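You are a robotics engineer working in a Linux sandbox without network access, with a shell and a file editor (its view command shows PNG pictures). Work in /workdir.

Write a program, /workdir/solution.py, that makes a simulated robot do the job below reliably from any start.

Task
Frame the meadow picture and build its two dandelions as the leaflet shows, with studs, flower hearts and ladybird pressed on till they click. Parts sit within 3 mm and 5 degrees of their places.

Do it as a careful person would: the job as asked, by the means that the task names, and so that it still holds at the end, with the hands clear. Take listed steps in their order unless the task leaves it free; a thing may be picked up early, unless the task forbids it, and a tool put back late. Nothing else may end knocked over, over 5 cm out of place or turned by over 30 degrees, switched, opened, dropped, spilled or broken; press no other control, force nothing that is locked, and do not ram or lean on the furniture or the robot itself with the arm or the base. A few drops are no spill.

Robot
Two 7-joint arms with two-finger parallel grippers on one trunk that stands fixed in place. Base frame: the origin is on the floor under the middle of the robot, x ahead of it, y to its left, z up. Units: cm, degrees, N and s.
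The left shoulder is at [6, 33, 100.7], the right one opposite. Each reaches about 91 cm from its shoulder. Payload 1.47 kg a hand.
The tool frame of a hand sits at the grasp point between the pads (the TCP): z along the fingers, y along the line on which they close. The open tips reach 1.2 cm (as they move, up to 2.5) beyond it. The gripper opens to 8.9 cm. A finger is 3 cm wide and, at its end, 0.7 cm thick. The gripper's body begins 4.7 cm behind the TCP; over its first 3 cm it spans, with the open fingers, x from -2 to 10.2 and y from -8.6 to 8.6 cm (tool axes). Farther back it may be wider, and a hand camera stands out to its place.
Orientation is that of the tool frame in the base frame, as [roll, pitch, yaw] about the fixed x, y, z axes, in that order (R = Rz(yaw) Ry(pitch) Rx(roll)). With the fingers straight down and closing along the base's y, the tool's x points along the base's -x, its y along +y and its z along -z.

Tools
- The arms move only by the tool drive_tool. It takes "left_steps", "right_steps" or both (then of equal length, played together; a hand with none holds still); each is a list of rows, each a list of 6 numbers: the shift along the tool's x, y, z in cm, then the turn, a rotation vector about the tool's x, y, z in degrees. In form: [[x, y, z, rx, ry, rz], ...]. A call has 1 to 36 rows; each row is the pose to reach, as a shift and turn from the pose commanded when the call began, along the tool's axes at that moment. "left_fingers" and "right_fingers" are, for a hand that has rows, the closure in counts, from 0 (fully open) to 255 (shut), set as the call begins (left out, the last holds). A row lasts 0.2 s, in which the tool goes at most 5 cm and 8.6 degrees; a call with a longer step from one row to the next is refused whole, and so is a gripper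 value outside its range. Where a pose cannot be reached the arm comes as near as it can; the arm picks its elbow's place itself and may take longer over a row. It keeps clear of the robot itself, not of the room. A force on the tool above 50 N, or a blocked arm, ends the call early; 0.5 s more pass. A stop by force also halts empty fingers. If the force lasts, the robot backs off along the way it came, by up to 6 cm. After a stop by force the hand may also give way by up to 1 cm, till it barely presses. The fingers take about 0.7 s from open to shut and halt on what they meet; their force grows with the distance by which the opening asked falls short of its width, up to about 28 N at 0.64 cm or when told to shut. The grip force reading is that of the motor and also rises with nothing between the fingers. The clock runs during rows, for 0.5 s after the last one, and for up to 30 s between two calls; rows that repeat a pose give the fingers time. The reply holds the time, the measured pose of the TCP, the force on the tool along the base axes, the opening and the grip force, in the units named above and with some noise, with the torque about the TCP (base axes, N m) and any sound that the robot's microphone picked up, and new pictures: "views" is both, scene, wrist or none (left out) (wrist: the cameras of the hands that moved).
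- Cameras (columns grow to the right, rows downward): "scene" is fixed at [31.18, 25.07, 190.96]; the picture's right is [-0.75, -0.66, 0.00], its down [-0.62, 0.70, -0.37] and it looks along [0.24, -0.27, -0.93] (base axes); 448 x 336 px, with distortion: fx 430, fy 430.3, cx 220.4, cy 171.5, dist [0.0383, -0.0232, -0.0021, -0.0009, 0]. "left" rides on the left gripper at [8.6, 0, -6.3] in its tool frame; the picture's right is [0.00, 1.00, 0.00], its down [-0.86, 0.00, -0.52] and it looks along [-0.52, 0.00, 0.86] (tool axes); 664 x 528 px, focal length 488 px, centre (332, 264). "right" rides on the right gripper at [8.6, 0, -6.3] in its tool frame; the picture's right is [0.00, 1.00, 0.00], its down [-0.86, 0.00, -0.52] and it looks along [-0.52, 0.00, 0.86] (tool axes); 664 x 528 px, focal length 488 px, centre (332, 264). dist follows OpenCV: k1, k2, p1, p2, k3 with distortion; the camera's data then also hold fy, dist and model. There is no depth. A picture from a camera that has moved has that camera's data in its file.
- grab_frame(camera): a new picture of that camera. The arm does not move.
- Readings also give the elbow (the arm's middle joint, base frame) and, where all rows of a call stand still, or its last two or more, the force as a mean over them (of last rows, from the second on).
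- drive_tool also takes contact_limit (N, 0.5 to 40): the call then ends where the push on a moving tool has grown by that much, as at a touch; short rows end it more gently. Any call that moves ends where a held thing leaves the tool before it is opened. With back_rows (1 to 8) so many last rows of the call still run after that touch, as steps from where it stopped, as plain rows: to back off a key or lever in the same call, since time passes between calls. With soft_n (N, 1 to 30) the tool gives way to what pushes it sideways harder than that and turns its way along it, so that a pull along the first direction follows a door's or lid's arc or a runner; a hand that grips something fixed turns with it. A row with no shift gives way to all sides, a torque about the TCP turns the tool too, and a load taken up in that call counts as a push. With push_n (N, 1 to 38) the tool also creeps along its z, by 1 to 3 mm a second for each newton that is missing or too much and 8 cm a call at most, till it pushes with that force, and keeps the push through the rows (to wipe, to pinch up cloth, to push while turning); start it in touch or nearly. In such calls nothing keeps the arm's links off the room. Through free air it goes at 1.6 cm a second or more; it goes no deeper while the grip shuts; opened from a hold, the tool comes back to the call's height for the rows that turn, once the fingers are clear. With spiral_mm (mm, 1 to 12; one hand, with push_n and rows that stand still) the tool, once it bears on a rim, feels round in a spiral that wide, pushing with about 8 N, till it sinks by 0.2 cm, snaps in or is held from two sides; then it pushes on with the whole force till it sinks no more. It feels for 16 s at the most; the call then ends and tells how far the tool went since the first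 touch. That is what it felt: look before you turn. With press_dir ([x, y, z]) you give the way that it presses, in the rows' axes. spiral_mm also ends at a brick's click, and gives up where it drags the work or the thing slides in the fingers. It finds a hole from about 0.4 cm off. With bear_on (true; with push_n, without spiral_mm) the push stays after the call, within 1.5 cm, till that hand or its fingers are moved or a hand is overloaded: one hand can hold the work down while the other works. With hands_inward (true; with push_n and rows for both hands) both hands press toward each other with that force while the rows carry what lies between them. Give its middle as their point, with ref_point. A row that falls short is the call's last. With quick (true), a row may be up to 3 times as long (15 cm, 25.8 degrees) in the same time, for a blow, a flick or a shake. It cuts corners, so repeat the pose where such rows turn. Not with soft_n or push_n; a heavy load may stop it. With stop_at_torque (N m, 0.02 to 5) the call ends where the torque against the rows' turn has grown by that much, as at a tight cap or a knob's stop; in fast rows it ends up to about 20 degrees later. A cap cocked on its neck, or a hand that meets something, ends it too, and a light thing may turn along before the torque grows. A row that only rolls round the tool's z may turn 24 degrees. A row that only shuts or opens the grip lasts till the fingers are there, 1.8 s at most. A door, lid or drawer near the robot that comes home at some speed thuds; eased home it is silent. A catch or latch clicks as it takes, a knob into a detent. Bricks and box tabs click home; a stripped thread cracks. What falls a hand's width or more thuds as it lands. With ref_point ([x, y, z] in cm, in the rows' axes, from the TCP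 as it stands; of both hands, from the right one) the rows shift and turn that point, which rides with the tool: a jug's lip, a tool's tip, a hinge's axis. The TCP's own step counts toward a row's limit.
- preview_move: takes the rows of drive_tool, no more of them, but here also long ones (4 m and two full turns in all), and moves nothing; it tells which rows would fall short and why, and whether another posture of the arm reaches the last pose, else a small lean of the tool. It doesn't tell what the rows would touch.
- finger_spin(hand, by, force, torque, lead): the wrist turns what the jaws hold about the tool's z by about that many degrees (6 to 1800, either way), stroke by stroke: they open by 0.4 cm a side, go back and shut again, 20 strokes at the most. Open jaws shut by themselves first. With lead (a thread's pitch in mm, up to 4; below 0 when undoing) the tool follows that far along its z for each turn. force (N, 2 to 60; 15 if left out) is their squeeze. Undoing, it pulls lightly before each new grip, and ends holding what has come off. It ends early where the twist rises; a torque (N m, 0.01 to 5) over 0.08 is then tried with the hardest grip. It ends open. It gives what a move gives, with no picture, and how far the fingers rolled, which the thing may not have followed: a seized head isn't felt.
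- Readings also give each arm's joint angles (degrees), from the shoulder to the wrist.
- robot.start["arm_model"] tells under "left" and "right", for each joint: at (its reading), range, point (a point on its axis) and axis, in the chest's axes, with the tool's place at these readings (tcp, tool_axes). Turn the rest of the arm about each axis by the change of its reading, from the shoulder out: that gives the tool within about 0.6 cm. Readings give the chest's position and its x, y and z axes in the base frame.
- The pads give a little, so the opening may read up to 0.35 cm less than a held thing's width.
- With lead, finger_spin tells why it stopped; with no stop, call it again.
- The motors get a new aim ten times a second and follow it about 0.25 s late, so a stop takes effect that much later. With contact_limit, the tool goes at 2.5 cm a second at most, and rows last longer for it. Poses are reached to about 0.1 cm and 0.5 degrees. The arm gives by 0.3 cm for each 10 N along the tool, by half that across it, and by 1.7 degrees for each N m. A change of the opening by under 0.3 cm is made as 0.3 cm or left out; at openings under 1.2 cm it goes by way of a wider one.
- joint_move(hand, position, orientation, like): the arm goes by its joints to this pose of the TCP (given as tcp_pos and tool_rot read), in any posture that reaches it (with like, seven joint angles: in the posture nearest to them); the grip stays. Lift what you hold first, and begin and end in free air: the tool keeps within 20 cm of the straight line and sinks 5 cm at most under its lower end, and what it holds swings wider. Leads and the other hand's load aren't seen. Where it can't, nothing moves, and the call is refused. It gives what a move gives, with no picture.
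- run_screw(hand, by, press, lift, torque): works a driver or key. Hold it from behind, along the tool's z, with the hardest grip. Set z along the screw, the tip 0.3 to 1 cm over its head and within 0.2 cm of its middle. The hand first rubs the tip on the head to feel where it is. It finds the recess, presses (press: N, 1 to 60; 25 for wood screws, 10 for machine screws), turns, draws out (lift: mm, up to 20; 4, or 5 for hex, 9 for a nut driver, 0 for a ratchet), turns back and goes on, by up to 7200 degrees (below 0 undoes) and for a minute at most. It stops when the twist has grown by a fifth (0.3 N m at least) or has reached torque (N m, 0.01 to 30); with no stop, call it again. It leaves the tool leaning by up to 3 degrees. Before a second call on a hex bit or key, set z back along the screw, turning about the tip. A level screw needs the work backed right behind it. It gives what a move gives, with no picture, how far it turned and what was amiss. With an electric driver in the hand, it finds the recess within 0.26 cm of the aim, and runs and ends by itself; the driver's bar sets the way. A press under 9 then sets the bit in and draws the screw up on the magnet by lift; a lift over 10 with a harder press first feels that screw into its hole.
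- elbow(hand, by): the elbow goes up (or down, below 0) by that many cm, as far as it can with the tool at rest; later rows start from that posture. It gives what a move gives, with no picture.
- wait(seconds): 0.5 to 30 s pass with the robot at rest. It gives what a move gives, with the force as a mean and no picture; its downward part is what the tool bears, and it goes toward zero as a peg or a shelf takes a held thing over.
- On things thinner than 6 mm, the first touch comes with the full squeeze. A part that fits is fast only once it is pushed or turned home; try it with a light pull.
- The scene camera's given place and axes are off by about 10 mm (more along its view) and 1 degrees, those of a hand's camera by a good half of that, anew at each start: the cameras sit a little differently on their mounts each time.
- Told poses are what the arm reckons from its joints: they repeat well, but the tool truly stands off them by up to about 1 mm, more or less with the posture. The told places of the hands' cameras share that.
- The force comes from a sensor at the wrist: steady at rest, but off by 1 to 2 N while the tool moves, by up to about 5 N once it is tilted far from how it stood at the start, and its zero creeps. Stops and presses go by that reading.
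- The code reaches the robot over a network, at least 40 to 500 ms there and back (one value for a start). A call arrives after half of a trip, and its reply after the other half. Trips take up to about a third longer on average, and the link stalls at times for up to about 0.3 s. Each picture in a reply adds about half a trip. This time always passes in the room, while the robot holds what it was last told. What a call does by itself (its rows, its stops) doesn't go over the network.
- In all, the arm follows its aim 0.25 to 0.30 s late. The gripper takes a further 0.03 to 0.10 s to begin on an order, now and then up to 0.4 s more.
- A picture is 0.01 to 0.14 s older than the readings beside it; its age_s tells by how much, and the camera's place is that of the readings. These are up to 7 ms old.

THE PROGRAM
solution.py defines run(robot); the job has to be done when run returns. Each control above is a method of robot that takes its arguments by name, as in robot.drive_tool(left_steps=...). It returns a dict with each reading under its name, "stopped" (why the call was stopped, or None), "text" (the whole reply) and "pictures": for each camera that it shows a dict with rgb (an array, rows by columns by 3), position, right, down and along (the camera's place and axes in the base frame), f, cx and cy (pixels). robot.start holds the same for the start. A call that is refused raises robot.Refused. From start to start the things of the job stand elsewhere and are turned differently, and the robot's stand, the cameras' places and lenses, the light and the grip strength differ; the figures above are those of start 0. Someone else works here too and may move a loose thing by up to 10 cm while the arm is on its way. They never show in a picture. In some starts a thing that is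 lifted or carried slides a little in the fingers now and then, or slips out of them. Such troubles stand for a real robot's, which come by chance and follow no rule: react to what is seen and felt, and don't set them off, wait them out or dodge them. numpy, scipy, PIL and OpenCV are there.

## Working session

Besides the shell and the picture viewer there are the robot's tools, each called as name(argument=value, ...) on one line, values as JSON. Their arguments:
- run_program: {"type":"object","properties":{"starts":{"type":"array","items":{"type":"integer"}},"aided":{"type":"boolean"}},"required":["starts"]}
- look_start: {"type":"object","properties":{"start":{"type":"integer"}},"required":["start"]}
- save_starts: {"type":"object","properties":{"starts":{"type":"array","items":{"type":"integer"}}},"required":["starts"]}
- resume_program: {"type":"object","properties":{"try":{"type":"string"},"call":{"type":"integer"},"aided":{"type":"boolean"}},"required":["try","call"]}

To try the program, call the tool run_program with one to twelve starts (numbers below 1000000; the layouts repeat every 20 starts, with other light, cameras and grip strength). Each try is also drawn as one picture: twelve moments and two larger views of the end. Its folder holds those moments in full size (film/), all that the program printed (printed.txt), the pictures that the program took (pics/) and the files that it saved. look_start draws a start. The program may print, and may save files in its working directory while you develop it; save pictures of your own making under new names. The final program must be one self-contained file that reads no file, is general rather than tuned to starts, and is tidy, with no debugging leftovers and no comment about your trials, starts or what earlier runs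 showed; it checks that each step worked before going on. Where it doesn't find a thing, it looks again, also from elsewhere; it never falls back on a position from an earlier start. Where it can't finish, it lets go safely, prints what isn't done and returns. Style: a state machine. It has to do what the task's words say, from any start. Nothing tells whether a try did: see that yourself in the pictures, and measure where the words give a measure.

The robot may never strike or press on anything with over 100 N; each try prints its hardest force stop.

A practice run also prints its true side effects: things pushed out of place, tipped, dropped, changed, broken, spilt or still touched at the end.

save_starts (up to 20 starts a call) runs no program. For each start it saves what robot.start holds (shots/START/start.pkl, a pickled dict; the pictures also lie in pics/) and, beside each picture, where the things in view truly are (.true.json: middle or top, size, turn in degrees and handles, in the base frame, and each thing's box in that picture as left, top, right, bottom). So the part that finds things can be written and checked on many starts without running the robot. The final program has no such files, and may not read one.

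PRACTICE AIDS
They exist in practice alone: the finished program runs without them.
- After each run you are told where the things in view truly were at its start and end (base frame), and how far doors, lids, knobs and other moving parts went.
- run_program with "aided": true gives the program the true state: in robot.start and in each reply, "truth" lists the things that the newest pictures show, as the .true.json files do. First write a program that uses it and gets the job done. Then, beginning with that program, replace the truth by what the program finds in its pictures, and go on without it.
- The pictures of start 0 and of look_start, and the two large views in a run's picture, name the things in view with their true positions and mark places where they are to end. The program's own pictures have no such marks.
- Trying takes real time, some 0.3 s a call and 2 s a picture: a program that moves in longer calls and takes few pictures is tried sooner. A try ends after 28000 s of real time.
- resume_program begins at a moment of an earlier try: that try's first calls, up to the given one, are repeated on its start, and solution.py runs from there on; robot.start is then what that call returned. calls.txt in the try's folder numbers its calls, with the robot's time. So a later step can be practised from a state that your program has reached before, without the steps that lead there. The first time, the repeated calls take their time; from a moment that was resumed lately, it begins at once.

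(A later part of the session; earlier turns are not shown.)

run_program(starts=[60,61,62,63,64,65,66,67])

```text
start 60: the program ran to its end; ended at 1016 s after 564 calls; force stops 0; side effects: none; picture: runs/043_start60/film.png
truly, at the start (base frame, cm): long frame rail middle [46.1, 1.5, 74.9], turned -90.0 degrees; short frame rail middle [78.2, -31.9, 74.9], turned 98.0 degrees; long frame rail middle [52.2, -1.7, 74.9], turned -95.0 degrees; short frame rail middle [59.9, -36.0, 74.9], turned 91.0 degrees; calyx middle [58.3, 29.6, 74.4], turned -48.0 degrees; wide petal ring middle [52.0, 21.1, 74.4], turned -24.0 degrees; small petal ring middle [69.1, 24.2, 74.4], turned 82.0 degrees; calyx middle [76.1, 34.0, 74.4], turned 49.0 degrees; wide petal ring middle [61.0, 20.1, 74.4], turned -55.0 degrees; small petal ring middle [81.2, 26.6, 74.4], turned -8.0 degrees; corner stud middle [65.0, -24.3, 74.7], turned -154.0 degrees; corner stud middle [45.5, -31.3, 74.7], turned -47.0 degrees; corner stud middle [45.7, -22.6, 74.7], turned -114.0 degrees; corner stud middle [67.2, -33.1, 74.7], turned 20.0 degrees; flower heart middle [66.8, 39.1, 74.7], turned -75.0 degrees; flower heart middle [45.6, 20.0, 74.7], turned 61.0 degrees
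truly, at the end (base frame, cm): long frame rail middle [75.3, 1.3, 76.1], turned -90.0 degrees; short frame rail middle [66.6, 13.1, 76.1], turned 0.0 degrees; long frame rail middle [57.9, 1.5, 76.1], turned -90.0 degrees; short frame rail middle [66.5, -10.3, 76.1], turned 180.0 degrees; calyx middle [68.7, 6.5, 76.1], turned -92.0 degrees; wide petal ring middle [68.7, 6.6, 77.0], turned -40.0 degrees; small petal ring middle [68.7, 6.6, 77.9], turned 52.0 degrees; calyx middle [69.4, -1.6, 76.1], turned 33.0 degrees; wide petal ring middle [69.4, -1.7, 77.0], turned -86.0 degrees; small petal ring middle [69.5, -1.6, 77.9], turned -40.0 degrees; corner stud middle [75.2, -10.4, 77.7], turned -138.0 degrees; corner stud middle [57.9, 13.1, 77.7], turned -3.0 degrees; corner stud middle [57.8, -10.3, 77.7], turned -99.0 degrees; corner stud middle [75.3, 13.0, 77.7], turned 65.0 degrees; flower heart middle [68.7, 6.5, 79.2], turned -114.0 degrees; flower heart middle [69.5, -1.7, 79.2], turned 45.0 degrees
PICK: the brown heart is not where it was
PICK: the fingers hold 0.92 cm, not a yellow heart
The picture is finished.

start 61: the program ran to its end; ended at 869 s after 474 calls; force stops 0; side effects: none; picture: runs/043_start61/film.png
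truly, at the start (base frame, cm): long frame rail middle [40.8, -1.0, 74.9], turned 99.0 degrees; short frame rail middle [53.5, -21.8, 74.9], turned -13.0 degrees; long frame rail middle [47.6, -0.3, 74.9], turned -88.0 degrees; short frame rail middle [55.3, -28.7, 74.9], turned 180.0 degrees; calyx middle [83.1, 28.0, 74.4], turned 8.0 degrees; wide petal ring middle [66.2, 33.2, 74.4], turned -83.0 degrees; small petal ring middle [63.7, 14.5, 74.4], turned -111.0 degrees; calyx middle [50.2, 32.0, 74.4], turned 101.0 degrees; wide petal ring middle [51.4, 19.3, 74.4], turned 22.0 degrees; small petal ring middle [75.0, 25.3, 74.4], turned 77.0 degrees; corner stud middle [41.7, -35.7, 74.7], turned 145.0 degrees; corner stud middle [44.4, -40.3, 74.7], turned 161.0 degrees; corner stud middle [75.3, -29.3, 74.7], turned -58.0 degrees; corner stud middle [50.2, -34.0, 74.7], turned 100.0 degrees; flower heart middle [38.2, 18.8, 74.7], turned -172.0 degrees; flower heart middle [59.2, 29.6, 74.7], turned -115.0 degrees
truly, at the end (base frame, cm): long frame rail middle [70.2, -3.5, 76.1], turned -90.0 degrees; short frame rail middle [61.5, -15.1, 76.1], turned 0.0 degrees; long frame rail middle [52.9, -3.4, 76.1], turned -90.0 degrees; short frame rail middle [61.5, 8.3, 76.1], turned -180.0 degrees; calyx middle [64.5, -6.5, 76.1], turned -6.0 degrees; wide petal ring middle [63.7, 1.7, 77.0], turned -113.0 degrees; small petal ring middle [63.7, 1.7, 77.9], turned -126.0 degrees; calyx middle [63.7, 1.7, 76.1], turned 57.0 degrees; wide petal ring middle [64.5, -6.4, 77.0], turned 8.0 degrees; small petal ring middle [64.5, -6.4, 77.9], turned 47.0 degrees; corner stud middle [52.8, 8.3, 77.7], turned -170.0 degrees; corner stud middle [70.2, 8.3, 77.7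], turned -153.0 degrees; corner stud middle [70.2, -15.1, 77.7], turned -43.0 degrees; corner stud middle [52.8, -15.1, 77.7], turned 131.0 degrees; flower heart middle [63.7, 1.8, 79.2], turned 128.0 degrees; flower heart middle [64.5, -6.4, 79.2], turned -144.0 degrees
The picture is finished.

start 62: the program ran to its end; ended at 1154 s after 518 calls; force stops 0; side effects: none; picture: runs/043_start62/film.png
truly, at the start (base frame, cm): long frame rail middle [55.6, -4.8, 74.9], turned 90.0 degrees; short frame rail middle [76.2, -22.0, 74.9], turned 7.0 degrees; long frame rail middle [61.5, -2.9, 74.9], turned 92.0 degrees; short frame rail middle [77.2, -27.8, 74.9], turned 0.0 degrees; calyx middle [84.1, 15.5, 74.4], turned -89.0 degrees; wide petal ring middle [60.9, 26.4, 74.4], turned 77.0 degrees; small petal ring middle [61.4, 17.8, 74.4], turned 43.0 degrees; calyx middle [70.5, 32.9, 74.4], turned 150.0 degrees; wide petal ring middle [80.4, 28.4, 74.4], turned 163.0 degrees; small petal ring middle [74.7, 18.5, 74.4], turned 108.0 degrees; corner stud middle [63.1, -31.5, 74.7], turned 44.0 degrees; corner stud middle [76.6, -35.9, 74.7], turned 65.0 degrees; corner stud middle [64.0, -43.1, 74.7], turned 13.0 degrees; corner stud middle [60.3, -20.5, 74.7], turned 154.0 degrees; flower heart middle [54.3, 13.9, 74.7], turned -139.0 degrees; flower heart middle [69.7, 15.6, 74.7], turned -7.0 degrees
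truly, at the end (base frame, cm): long frame rail middle [85.4, -3.5, 76.1], turned -90.0 degrees; short frame rail middle [76.6, -15.2, 76.1], turned 0.0 degrees; long frame rail middle [68.0, -3.5, 76.1], turned 90.0 degrees; short frame rail middle [76.6, 8.3, 76.1], turned 0.0 degrees; calyx middle [79.6, -6.5, 76.1], turned -89.0 degrees; wide petal ring middle [78.8, 1.7, 77.0], turned 61.0 degrees; small petal ring middle [78.8, 1.7, 77.9], turned 27.0 degrees; calyx middle [78.8, 1.8, 76.1], turned 120.0 degrees; wide petal ring middle [79.5, -6.4, 77.0], turned 134.0 degrees; small petal ring middle [79.6, -6.4, 77.9], turned 94.0 degrees; corner stud middle [85.3, -15.2, 77.7], turned 59.0 degrees; corner stud middle [67.9, 8.2, 77.7], turned 109.0 degrees; corner stud middle [85.3, 8.2, 77.7], turned 74.0 degrees; corner stud middle [67.9, -15.2, 77.7], turned 155.0 degrees; flower heart middle [78.8, 1.7, 79.2], turned 117.0 degrees; flower heart middle [79.6, -6.5, 79.2], turned 38.0 degrees
PICK: the fingers met something at the long rail
The picture is finished.

start 63: the program ran to its end; ended at 1463 s after 612 calls; force stops 0; side effects: none; picture: runs/043_start63/film.png
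truly, at the start (base frame, cm): long frame rail middle [46.6, -1.7, 74.9], turned -90.0 degrees; short frame rail middle [68.6, -21.7, 74.9], turned 12.0 degrees; long frame rail middle [52.4, 2.3, 74.9], turned -88.0 degrees; short frame rail middle [78.6, -34.0, 74.9], turned -30.0 degrees; calyx middle [61.8, 15.1, 74.4], turned 0.0 degrees; wide petal ring middle [43.8, 28.7, 74.4], turned -132.0 degrees; small petal ring middle [53.6, 19.0, 74.4], turned 174.0 degrees; calyx middle [70.6, 15.0, 74.4], turned 101.0 degrees; wide petal ring middle [54.8, 36.3, 74.4], turned 127.0 degrees; small petal ring middle [60.1, 22.2, 74.4], turned -179.0 degrees; corner stud middle [45.8, -27.4, 74.7], turned 10.0 degrees; corner stud middle [59.5, -33.6, 74.7], turned -22.0 degrees; corner stud middle [54.8, -27.3, 74.7], turned -132.0 degrees; corner stud middle [44.2, -19.0, 74.7], turned 140.0 degrees; flower heart middle [41.8, 18.0, 74.7], turned -179.0 degrees; flower heart middle [47.6, 21.7, 74.7], turned -32.0 degrees
truly, at the end (base frame, cm): long frame rail middle [75.3, -3.3, 76.1], turned 90.0 degrees; short frame rail middle [66.6, -15.0, 76.1], turned 0.0 degrees; long frame rail middle [58.0, -3.4, 76.1], turned -90.0 degrees; short frame rail middle [66.5, 8.4, 76.1], turned 0.0 degrees; calyx middle [68.8, 1.9, 76.1], turned 0.0 degrees; wide petal ring middle [68.8, 1.9, 77.0], turned -165.0 degrees; small petal ring middle [68.8, 1.9, 77.9], turned 159.0 degrees; calyx middle [69.5, -6.3, 76.1], turned 116.0 degrees; wide petal ring middle [69.6, -6.3, 77.0], turned 82.0 degrees; small petal ring middle [69.6, -6.3, 77.9], turned 151.0 degrees; corner stud middle [57.8, 8.4, 77.7], turned 40.0 degrees; corner stud middle [75.3, -15.0, 77.7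], turned -6.0 degrees; corner stud middle [75.2, 8.4, 77.7], turned -153.0 degrees; corner stud middle [57.9, -15.0, 77.7], turned 140.0 degrees; flower heart middle [68.8, 1.9, 79.2], turned -179.0 degrees; flower heart middle [69.6, -6.3, 79.2], turned -47.0 degrees
ALIGN: stopped in row 4 (left hand): the held thing left the tool; the commanded pose is now the measured one
ALIGN: stopped in row 4 (right hand): the held thing left the tool; the commanded pose is now the measured one
ALIGN: stopped in row 4 (right hand): the held thing left the tool; the commanded pose is now the measured one
RELAY: stopped in row 18 (right hand): the held thing left the tool; the commanded pose is now the measured one
The picture is finished.

start 64: the program ran to its end; ended at 1132 s after 617 calls; force stops 0; side effects: none; picture: runs/043_start64/film.png
truly, at the start (base frame, cm): long frame rail middle [56.1, 1.5, 74.9], turned -90.0 degrees; short frame rail middle [72.4, -31.0, 74.9], turned -13.0 degrees; long frame rail middle [63.3, -0.6, 74.9], turned -91.0 degrees; short frame rail middle [71.3, -19.8, 74.9], turned -13.0 degrees; calyx middle [88.4, 30.5, 74.4], turned 43.0 degrees; wide petal ring middle [72.8, 25.7, 74.4], turned -90.0 degrees; small petal ring middle [58.0, 41.1, 74.4], turned 41.0 degrees; calyx middle [81.7, 20.4, 74.4], turned 21.0 degrees; wide petal ring middle [77.1, 39.2, 74.4], turned -34.0 degrees; small petal ring middle [64.4, 35.5, 74.4], turned -176.0 degrees; corner stud middle [52.0, -7.5, 74.7], turned 2.0 degrees; corner stud middle [56.5, -30.1, 74.7], turned 0.0 degrees; corner stud middle [54.8, -18.4, 74.7], turned 3.0 degrees; corner stud middle [58.6, -24.4, 74.7], turned 92.0 degrees; flower heart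 middle [68.5, 42.6, 74.7], turned -117.0 degrees; flower heart middle [66.7, 18.1, 74.7], turned 39.0 degrees
truly, at the end (base frame, cm): long frame rail middle [85.3, 1.4, 76.1], turned -90.0 degrees; short frame rail middle [76.6, 13.2, 76.1], turned 0.0 degrees; long frame rail middle [68.0, 1.6, 76.1], turned -90.0 degrees; short frame rail middle [76.6, -10.2, 76.1], turned 0.0 degrees; calyx middle [79.6, -1.5, 76.1], turned 73.0 degrees; wide petal ring middle [78.8, 6.6, 77.0], turned -105.0 degrees; small petal ring middle [78.8, 6.6, 77.9], turned -9.0 degrees; calyx middle [78.8, 6.7, 76.1], turned 37.0 degrees; wide petal ring middle [79.6, -1.5, 77.0], turned -64.0 degrees; small petal ring middle [79.6, -1.5, 77.9], turned 155.0 degrees; corner stud middle [67.9, 13.2, 77.7], turned -27.0 degrees; corner stud middle [85.3, 13.2, 77.7], turned 90.0 degrees; corner stud middle [67.9, -10.2, 77.7], turned 18.0 degrees; corner stud middle [85.3, -10.2, 77.7], turned 105.0 degrees; flower heart middle [78.8, 6.7, 79.2], turned -147.0 degrees; flower heart middle [79.6, -1.5, 79.2], turned -67.0 degrees
RELAY: stopped in row 4 (right hand): the held thing left the tool; the commanded pose is now the measured one
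ALIGN: stopped (left hand): the held thing left the tool; the commanded pose is now the measured one
The picture is finished.

start 65: the program ran to its end; ended at 978 s after 525 calls; force stops 0; side effects: none; picture: runs/043_start65/film.png
truly, at the start (base frame, cm): long frame rail middle [47.0, 6.9, 74.9], turned -90.0 degrees; short frame rail middle [67.2, -17.0, 74.9], turned 0.0 degrees; long frame rail middle [53.0, -5.5, 74.9], turned -92.0 degrees; short frame rail middle [63.7, -30.9, 74.9], turned -92.0 degrees; calyx middle [53.4, 20.7, 74.4], turned -103.0 degrees; wide petal ring middle [70.9, 28.7, 74.4], turned 83.0 degrees; small petal ring middle [45.7, 29.1, 74.4], turned 41.0 degrees; calyx middle [83.9, 30.9, 74.4], turned -90.0 degrees; wide petal ring middle [67.8, 20.1, 74.4], turned -103.0 degrees; small petal ring middle [58.2, 34.4, 74.4], turned -83.0 degrees; corner stud middle [54.0, -35.8, 74.7], turned 173.0 degrees; corner stud middle [43.1, -36.6, 74.7], turned 17.0 degrees; corner stud middle [55.2, -23.2, 74.7], turned -180.0 degrees; corner stud middle [47.8, -15.4, 74.7], turned -39.0 degrees; flower heart middle [63.8, 32.8, 74.7], turned 75.0 degrees; flower heart middle [59.5, 26.9, 74.7], turned -138.0 degrees
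truly, at the end (base frame, cm): long frame rail middle [75.4, 1.2, 76.1], turned 89.0 degrees; short frame rail middle [66.6, -10.4, 76.1], turned -1.0 degrees; long frame rail middle [58.1, 1.4, 76.1], turned -91.0 degrees; short frame rail middle [66.8, 13.0, 76.1], turned -1.0 degrees; calyx middle [69.0, 6.4, 76.1], turned -133.0 degrees; wide petal ring middle [68.9, 6.4, 77.0], turned 53.0 degrees; small petal ring middle [69.0, 6.4, 77.9], turned 11.0 degrees; calyx middle [69.7, -1.8, 76.1], turned -121.0 degrees; wide petal ring middle [69.7, -1.8, 77.0], turned -134.0 degrees; small petal ring middle [69.7, -1.8, 77.9], turned -129.0 degrees; corner stud middle [75.5, 12.9, 77.7], turned -144.0 degrees; corner stud middle [58.1, 13.1, 77.7], turned 77.0 degrees; corner stud middle [75.3, -10.5, 77.7], turned -166.0 degrees; corner stud middle [57.9, -10.3, 77.7], turned -40.0 degrees; flower heart middle [69.0, 6.5, 79.2], turned 44.0 degrees; flower heart middle [69.7, -1.7, 79.2], turned -168.0 degrees
PICK: the fingers met something at the short rail
The picture is finished.

start 66: the program ran to its end; ended at 946 s after 460 calls; force stops 0; side effects: none; picture: runs/043_start66/film.png
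truly, at the start (base frame, cm): long frame rail middle [39.7, 2.7, 74.9], turned -96.0 degrees; short frame rail middle [62.1, -23.3, 74.9], turned 0.0 degrees; long frame rail middle [46.7, -0.4, 74.9], turned -85.0 degrees; short frame rail middle [71.7, -38.7, 74.9], turned 137.0 degrees; calyx middle [78.1, 24.8, 74.4], turned -153.0 degrees; wide petal ring middle [52.7, 30.4, 74.4], turned -174.0 degrees; small petal ring middle [58.1, 14.5, 74.4], turned -176.0 degrees; calyx middle [64.2, 28.5, 74.4], turned 31.0 degrees; wide petal ring middle [68.1, 17.1, 74.4], turned -73.0 degrees; small petal ring middle [39.0, 33.9, 74.4], turned 18.0 degrees; corner stud middle [46.2, -19.7, 74.7], turned -148.0 degrees; corner stud middle [39.7, -20.5, 74.7], turned 27.0 degrees; corner stud middle [51.1, -29.7, 74.7], turned -76.0 degrees; corner stud middle [40.0, -43.3, 74.7], turned 25.0 degrees; flower heart middle [54.6, 20.8, 74.7], turned 62.0 degrees; flower heart middle [37.9, 25.0, 74.7], turned -155.0 degrees
truly, at the end (base frame, cm): long frame rail middle [70.2, -3.7, 76.1], turned 90.0 degrees; short frame rail middle [61.5, -15.4, 76.1], turned 0.0 degrees; long frame rail middle [52.9, -3.6, 76.1], turned -90.0 degrees; short frame rail middle [61.6, 8.0, 76.1], turned 180.0 degrees; calyx middle [64.6, -6.7, 76.1], turned 116.0 degrees; wide petal ring middle [63.8, 1.4, 77.0], turned 157.0 degrees; small petal ring middle [63.7, 1.5, 77.9], turned 169.0 degrees; calyx middle [63.7, 1.5, 76.1], turned -13.0 degrees; wide petal ring middle [64.5, -6.7, 77.0], turned -104.0 degrees; small petal ring middle [64.5, -6.8, 77.9], turned -27.0 degrees; corner stud middle [52.8, -15.4, 77.7], turned -147.0 degrees; corner stud middle [52.9, 8.0,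 77.7], turned 46.0 degrees; corner stud middle [70.2, -15.4, 77.7], turned -16.0 degrees; corner stud middle [70.3, 8.0, 77.7], turned 69.0 degrees; flower heart middle [63.7, 1.5, 79.2], turned 46.0 degrees; flower heart middle [64.5, -6.7, 79.2], turned -50.0 degrees
The picture is finished.

start 67: the program ran to its end; ended at 948 s after 507 calls; force stops 0; side effects: none; picture: runs/043_start67/film.png
truly, at the start (base frame, cm): long frame rail middle [41.5, 3.6, 74.9], turned 89.0 degrees; short frame rail middle [55.4, -25.3, 74.9], turned 162.0 degrees; long frame rail middle [47.4, -3.3, 74.9], turned -84.0 degrees; short frame rail middle [38.0, -23.9, 74.9], turned 86.0 degrees; calyx middle [66.0, 17.4, 74.4], turned -140.0 degrees; wide petal ring middle [61.6, 28.2, 74.4], turned -141.0 degrees; small petal ring middle [39.8, 21.6, 74.4], turned 122.0 degrees; calyx middle [50.2, 29.6, 74.4], turned -73.0 degrees; wide petal ring middle [54.7, 17.9, 74.4], turned -127.0 degrees; small petal ring middle [76.4, 25.4, 74.4], turned -174.0 degrees; corner stud middle [49.7, -38.3, 74.7], turned -105.0 degrees; corner stud middle [42.7, -25.5, 74.7], turned 23.0 degrees; corner stud middle [40.1, -38.6, 74.7], turned -27.0 degrees; corner stud middle [54.2, -35.3, 74.7], turned -96.0 degrees; flower heart middle [43.2, 27.6, 74.7], turned -138.0 degrees; flower heart middle [47.6, 21.4, 74.7], turned -147.0 degrees
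truly, at the end (base frame, cm): long frame rail middle [70.3, -3.6, 76.1], turned -90.0 degrees; short frame rail middle [61.5, -15.3, 76.1], turned 180.0 degrees; long frame rail middle [52.9, -3.5, 76.1], turned -90.0 degrees; short frame rail middle [61.6, 8.1, 76.1], turned 180.0 degrees; calyx middle [63.8, 1.6, 76.1], turned -125.0 degrees; wide petal ring middle [63.8, 1.5, 77.0], turned -171.0 degrees; small petal ring middle [63.7, 1.5, 77.9], turned 107.0 degrees; calyx middle [64.5, -6.7, 76.1], turned -89.0 degrees; wide petal ring middle [64.6, -6.7, 77.0], turned -142.0 degrees; small petal ring middle [64.6, -6.6, 77.9], turned 155.0 degrees; corner stud middle [52.9, 8.1, 77.7], turned -61.0 degrees; corner stud middle [52.8, -15.3, 77.7], turned 38.0 degrees; corner stud middle [70.3, 8.1, 77.7], turned -93.0 degrees; corner stud middle [70.2, -15.3, 77.7], turned -82.0 degrees; flower heart middle [63.7, 1.6, 79.2], turned -168.0 degrees; flower heart middle [64.5, -6.6, 79.2], turned 138.0 degrees
ALIGN: stopped (right hand): the held thing left the tool; the commanded pose is now the measured one
The picture is finished.
```

```bash
cd /workdir && ls runs/043_start60 runs/043_start60/film; ls runs/043_start60/pics | tail -6; cat "$(ls runs/043_start60/pics/*.json | tail -1)"; echo; cat dev/end.py; tail -3 runs/043_start60/calls.txt | cut -c1-300
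```

```text
runs/043_start60:
calls.txt
film
film.png
pics
printed.txt
solution.py

runs/043_start60/film:
00_0s.png
01_42s.png
02_86s.png
03_115s.png
04_172s.png
05_246s.png
06_344s.png
07_484s.png
08_664s.png
09_778s.png
10_908s.png
11_1016s.png
607_right.json
607_right.png
615_right.json
615_right.png
618_right.json
618_right.png
{"position": [46.97, 9.61, 110.24], "right": [0.506, 0.8596, 0.0726], "down": [0.6974, -0.4571, 0.5519], "along": [0.5076, -0.2286, -0.8307], "f": 488.1, "cx": 332.0, "cy": 264.0, "age_s": 0.123}
# end pictures of runs: rectified last picture and the last close picture of the ladybird (x up, -y right)
from ld import *
def rect(v,pose,z,half,n):
    ys=np.linspace(half[1],-half[1],int(n*half[1]/half[0])); xs=np.linspace(half[0],-half[0],n)
    P=np.stack([*np.meshgrid(xs,ys,indexing='ij'),np.full((n,len(ys)),z)],-1)
    return (255*(sample(v.rgb,v.project(apply(pose,P)))/255.)**.7).astype(np.uint8)
tiles=[]
for run in sorted(sum((glob.glob('runs/'+a) for a in sys.argv[1:]),[])):
    run=run[5:]; R=recs(run); v,S=setup(R[-1]); a=rect(v,S.board,3,(11.5,14.5),240)
    r=[r for r in R if r['state']=='check'][-1]; v,S=setup(r); b=rect(v,S.board@flat((*LADYBIRD_PEG,0)),3.1,(2,2),240)
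    t=np.hstack([a,b]).copy(); cv2.putText(t,run,(4,14),0,.5,(255,0,255),2); tiles.append(t)
while len(tiles)%2: tiles.append(0*tiles[0])
cv2.imwrite('v/s1.png',np.vstack([np.hstack(tiles[i:i+2]) for i in range(0,len(tiles),2)])[...,::-1])
562 1013.7 s joint_move
563 1015.2 s joint_move
564 1016.0 s drive_tool
```

View /workdir/runs/043_start63/film.png

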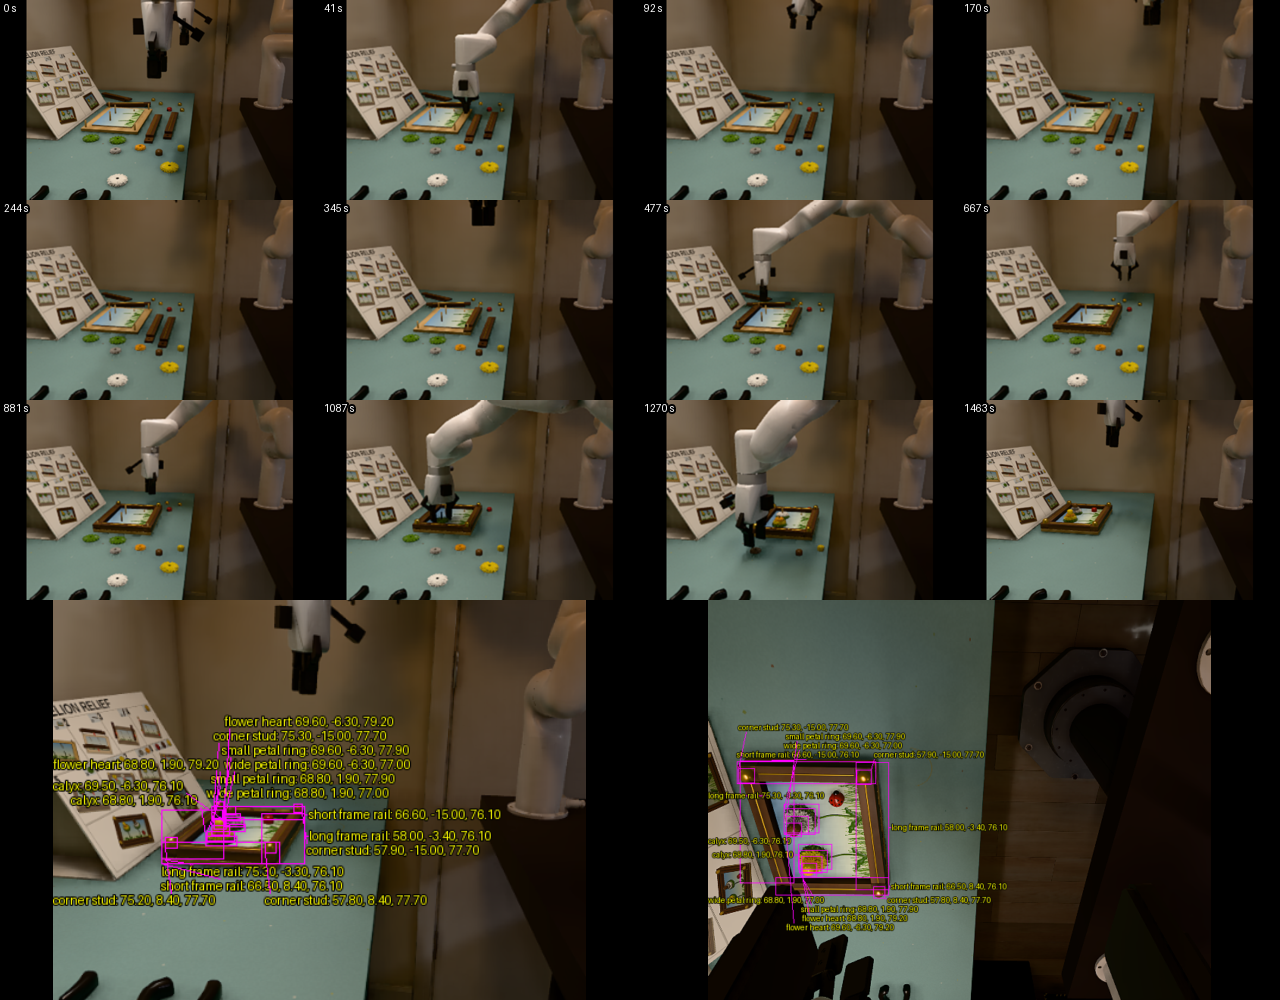

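```bash
cd /workdir && cat > dev/end2.py <<'EOF'
# end pictures from the pics folder: last picture and the last close one, rectified in base axes (x up, -y right)
import sys,glob,json,numpy as np,cv2
def load(f):
    j=json.load(open(f)); return cv2.imread(f[:-4]+'png'),np.array(j['position']),np.c_[j['right'],j['down'],j['along']],j['f'],np.array([j['cx'],j['cy']])
def rect(v,c,half,n):
    im,p,R,f,cc=v
    ys=np.linspace(half[1],-half[1],int(n*half[1]/half[0])); xs=np.linspace(half[0],-half[0],n)
    P=np.stack([*np.meshgrid(xs,ys,indexing='ij'),np.zeros((n,len(ys)))],-1)+c
    q=(P-p)@R; u=(q[...,:2]/q[...,2:]*f+cc).astype(np.float32)
    return cv2.remap(im,u,None,cv2.INTER_LINEAR)
def hit(v,u,z):
    im,p,R,f,cc=v; d=R@np.r_[(u-cc)/f,1]; return p+d*(z-p[2])/d[2]
def red(v):
    b,g,r=np.moveaxis(cv2.GaussianBlur(v[0].astype(np.float32),None,1.5)+8,-1,0)
    m=cv2.morphologyEx((r/g>3.2).astype(np.uint8),cv2.MORPH_CLOSE,np.ones((15,15)))
    n,l,st,c=cv2.connectedComponentsWithStats(m)
    if n<2: return None,0
    k=1+st[1:,4].argmax(); return c[k],st[k,4]
tiles=[]
for run in sorted(sum((glob.glob('runs/'+a) for a in sys.argv[1:]),[])):
    fs=sorted(glob.glob(run+'/pics/*t.json'),key=lambda f:int(f.split('/')[-1].split('_')[0]))
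    v=load(fs[-1]); c=hit(v,v[4]+(0,-29),74); a=rect(v,c+(0,0,3),(13,16),240)
    b=np.zeros((240,240,3),np.uint8)
    for f in fs[-2:-7:-1]:
        w=load(f); u,area=red(w)
        if area>2500 and 50<u[0]<610 and 50<u[1]<480:
            b=rect(w,hit(w,u,76.9)+(0,0,0.35),(2,2),240); break
    t=(255*(np.hstack([a,b])/255.)**.7).astype(np.uint8); cv2.putText(t,run[5:],(4,14),0,.5,(255,0,255),2)
    for y in range(80,170,20): t[y,-240:-215]=t[y,-25:]=(255,0,255)
    tiles.append(t)
while len(tiles)%2: tiles.append(0*tiles[0])
cv2.imwrite('v/s1.png',np.vstack([np.hstack(tiles[i:i+2]) for i in range(0,len(tiles),2)]))
EOF
python3 dev/end2.py '043_*'
```

```text
(no output)
```

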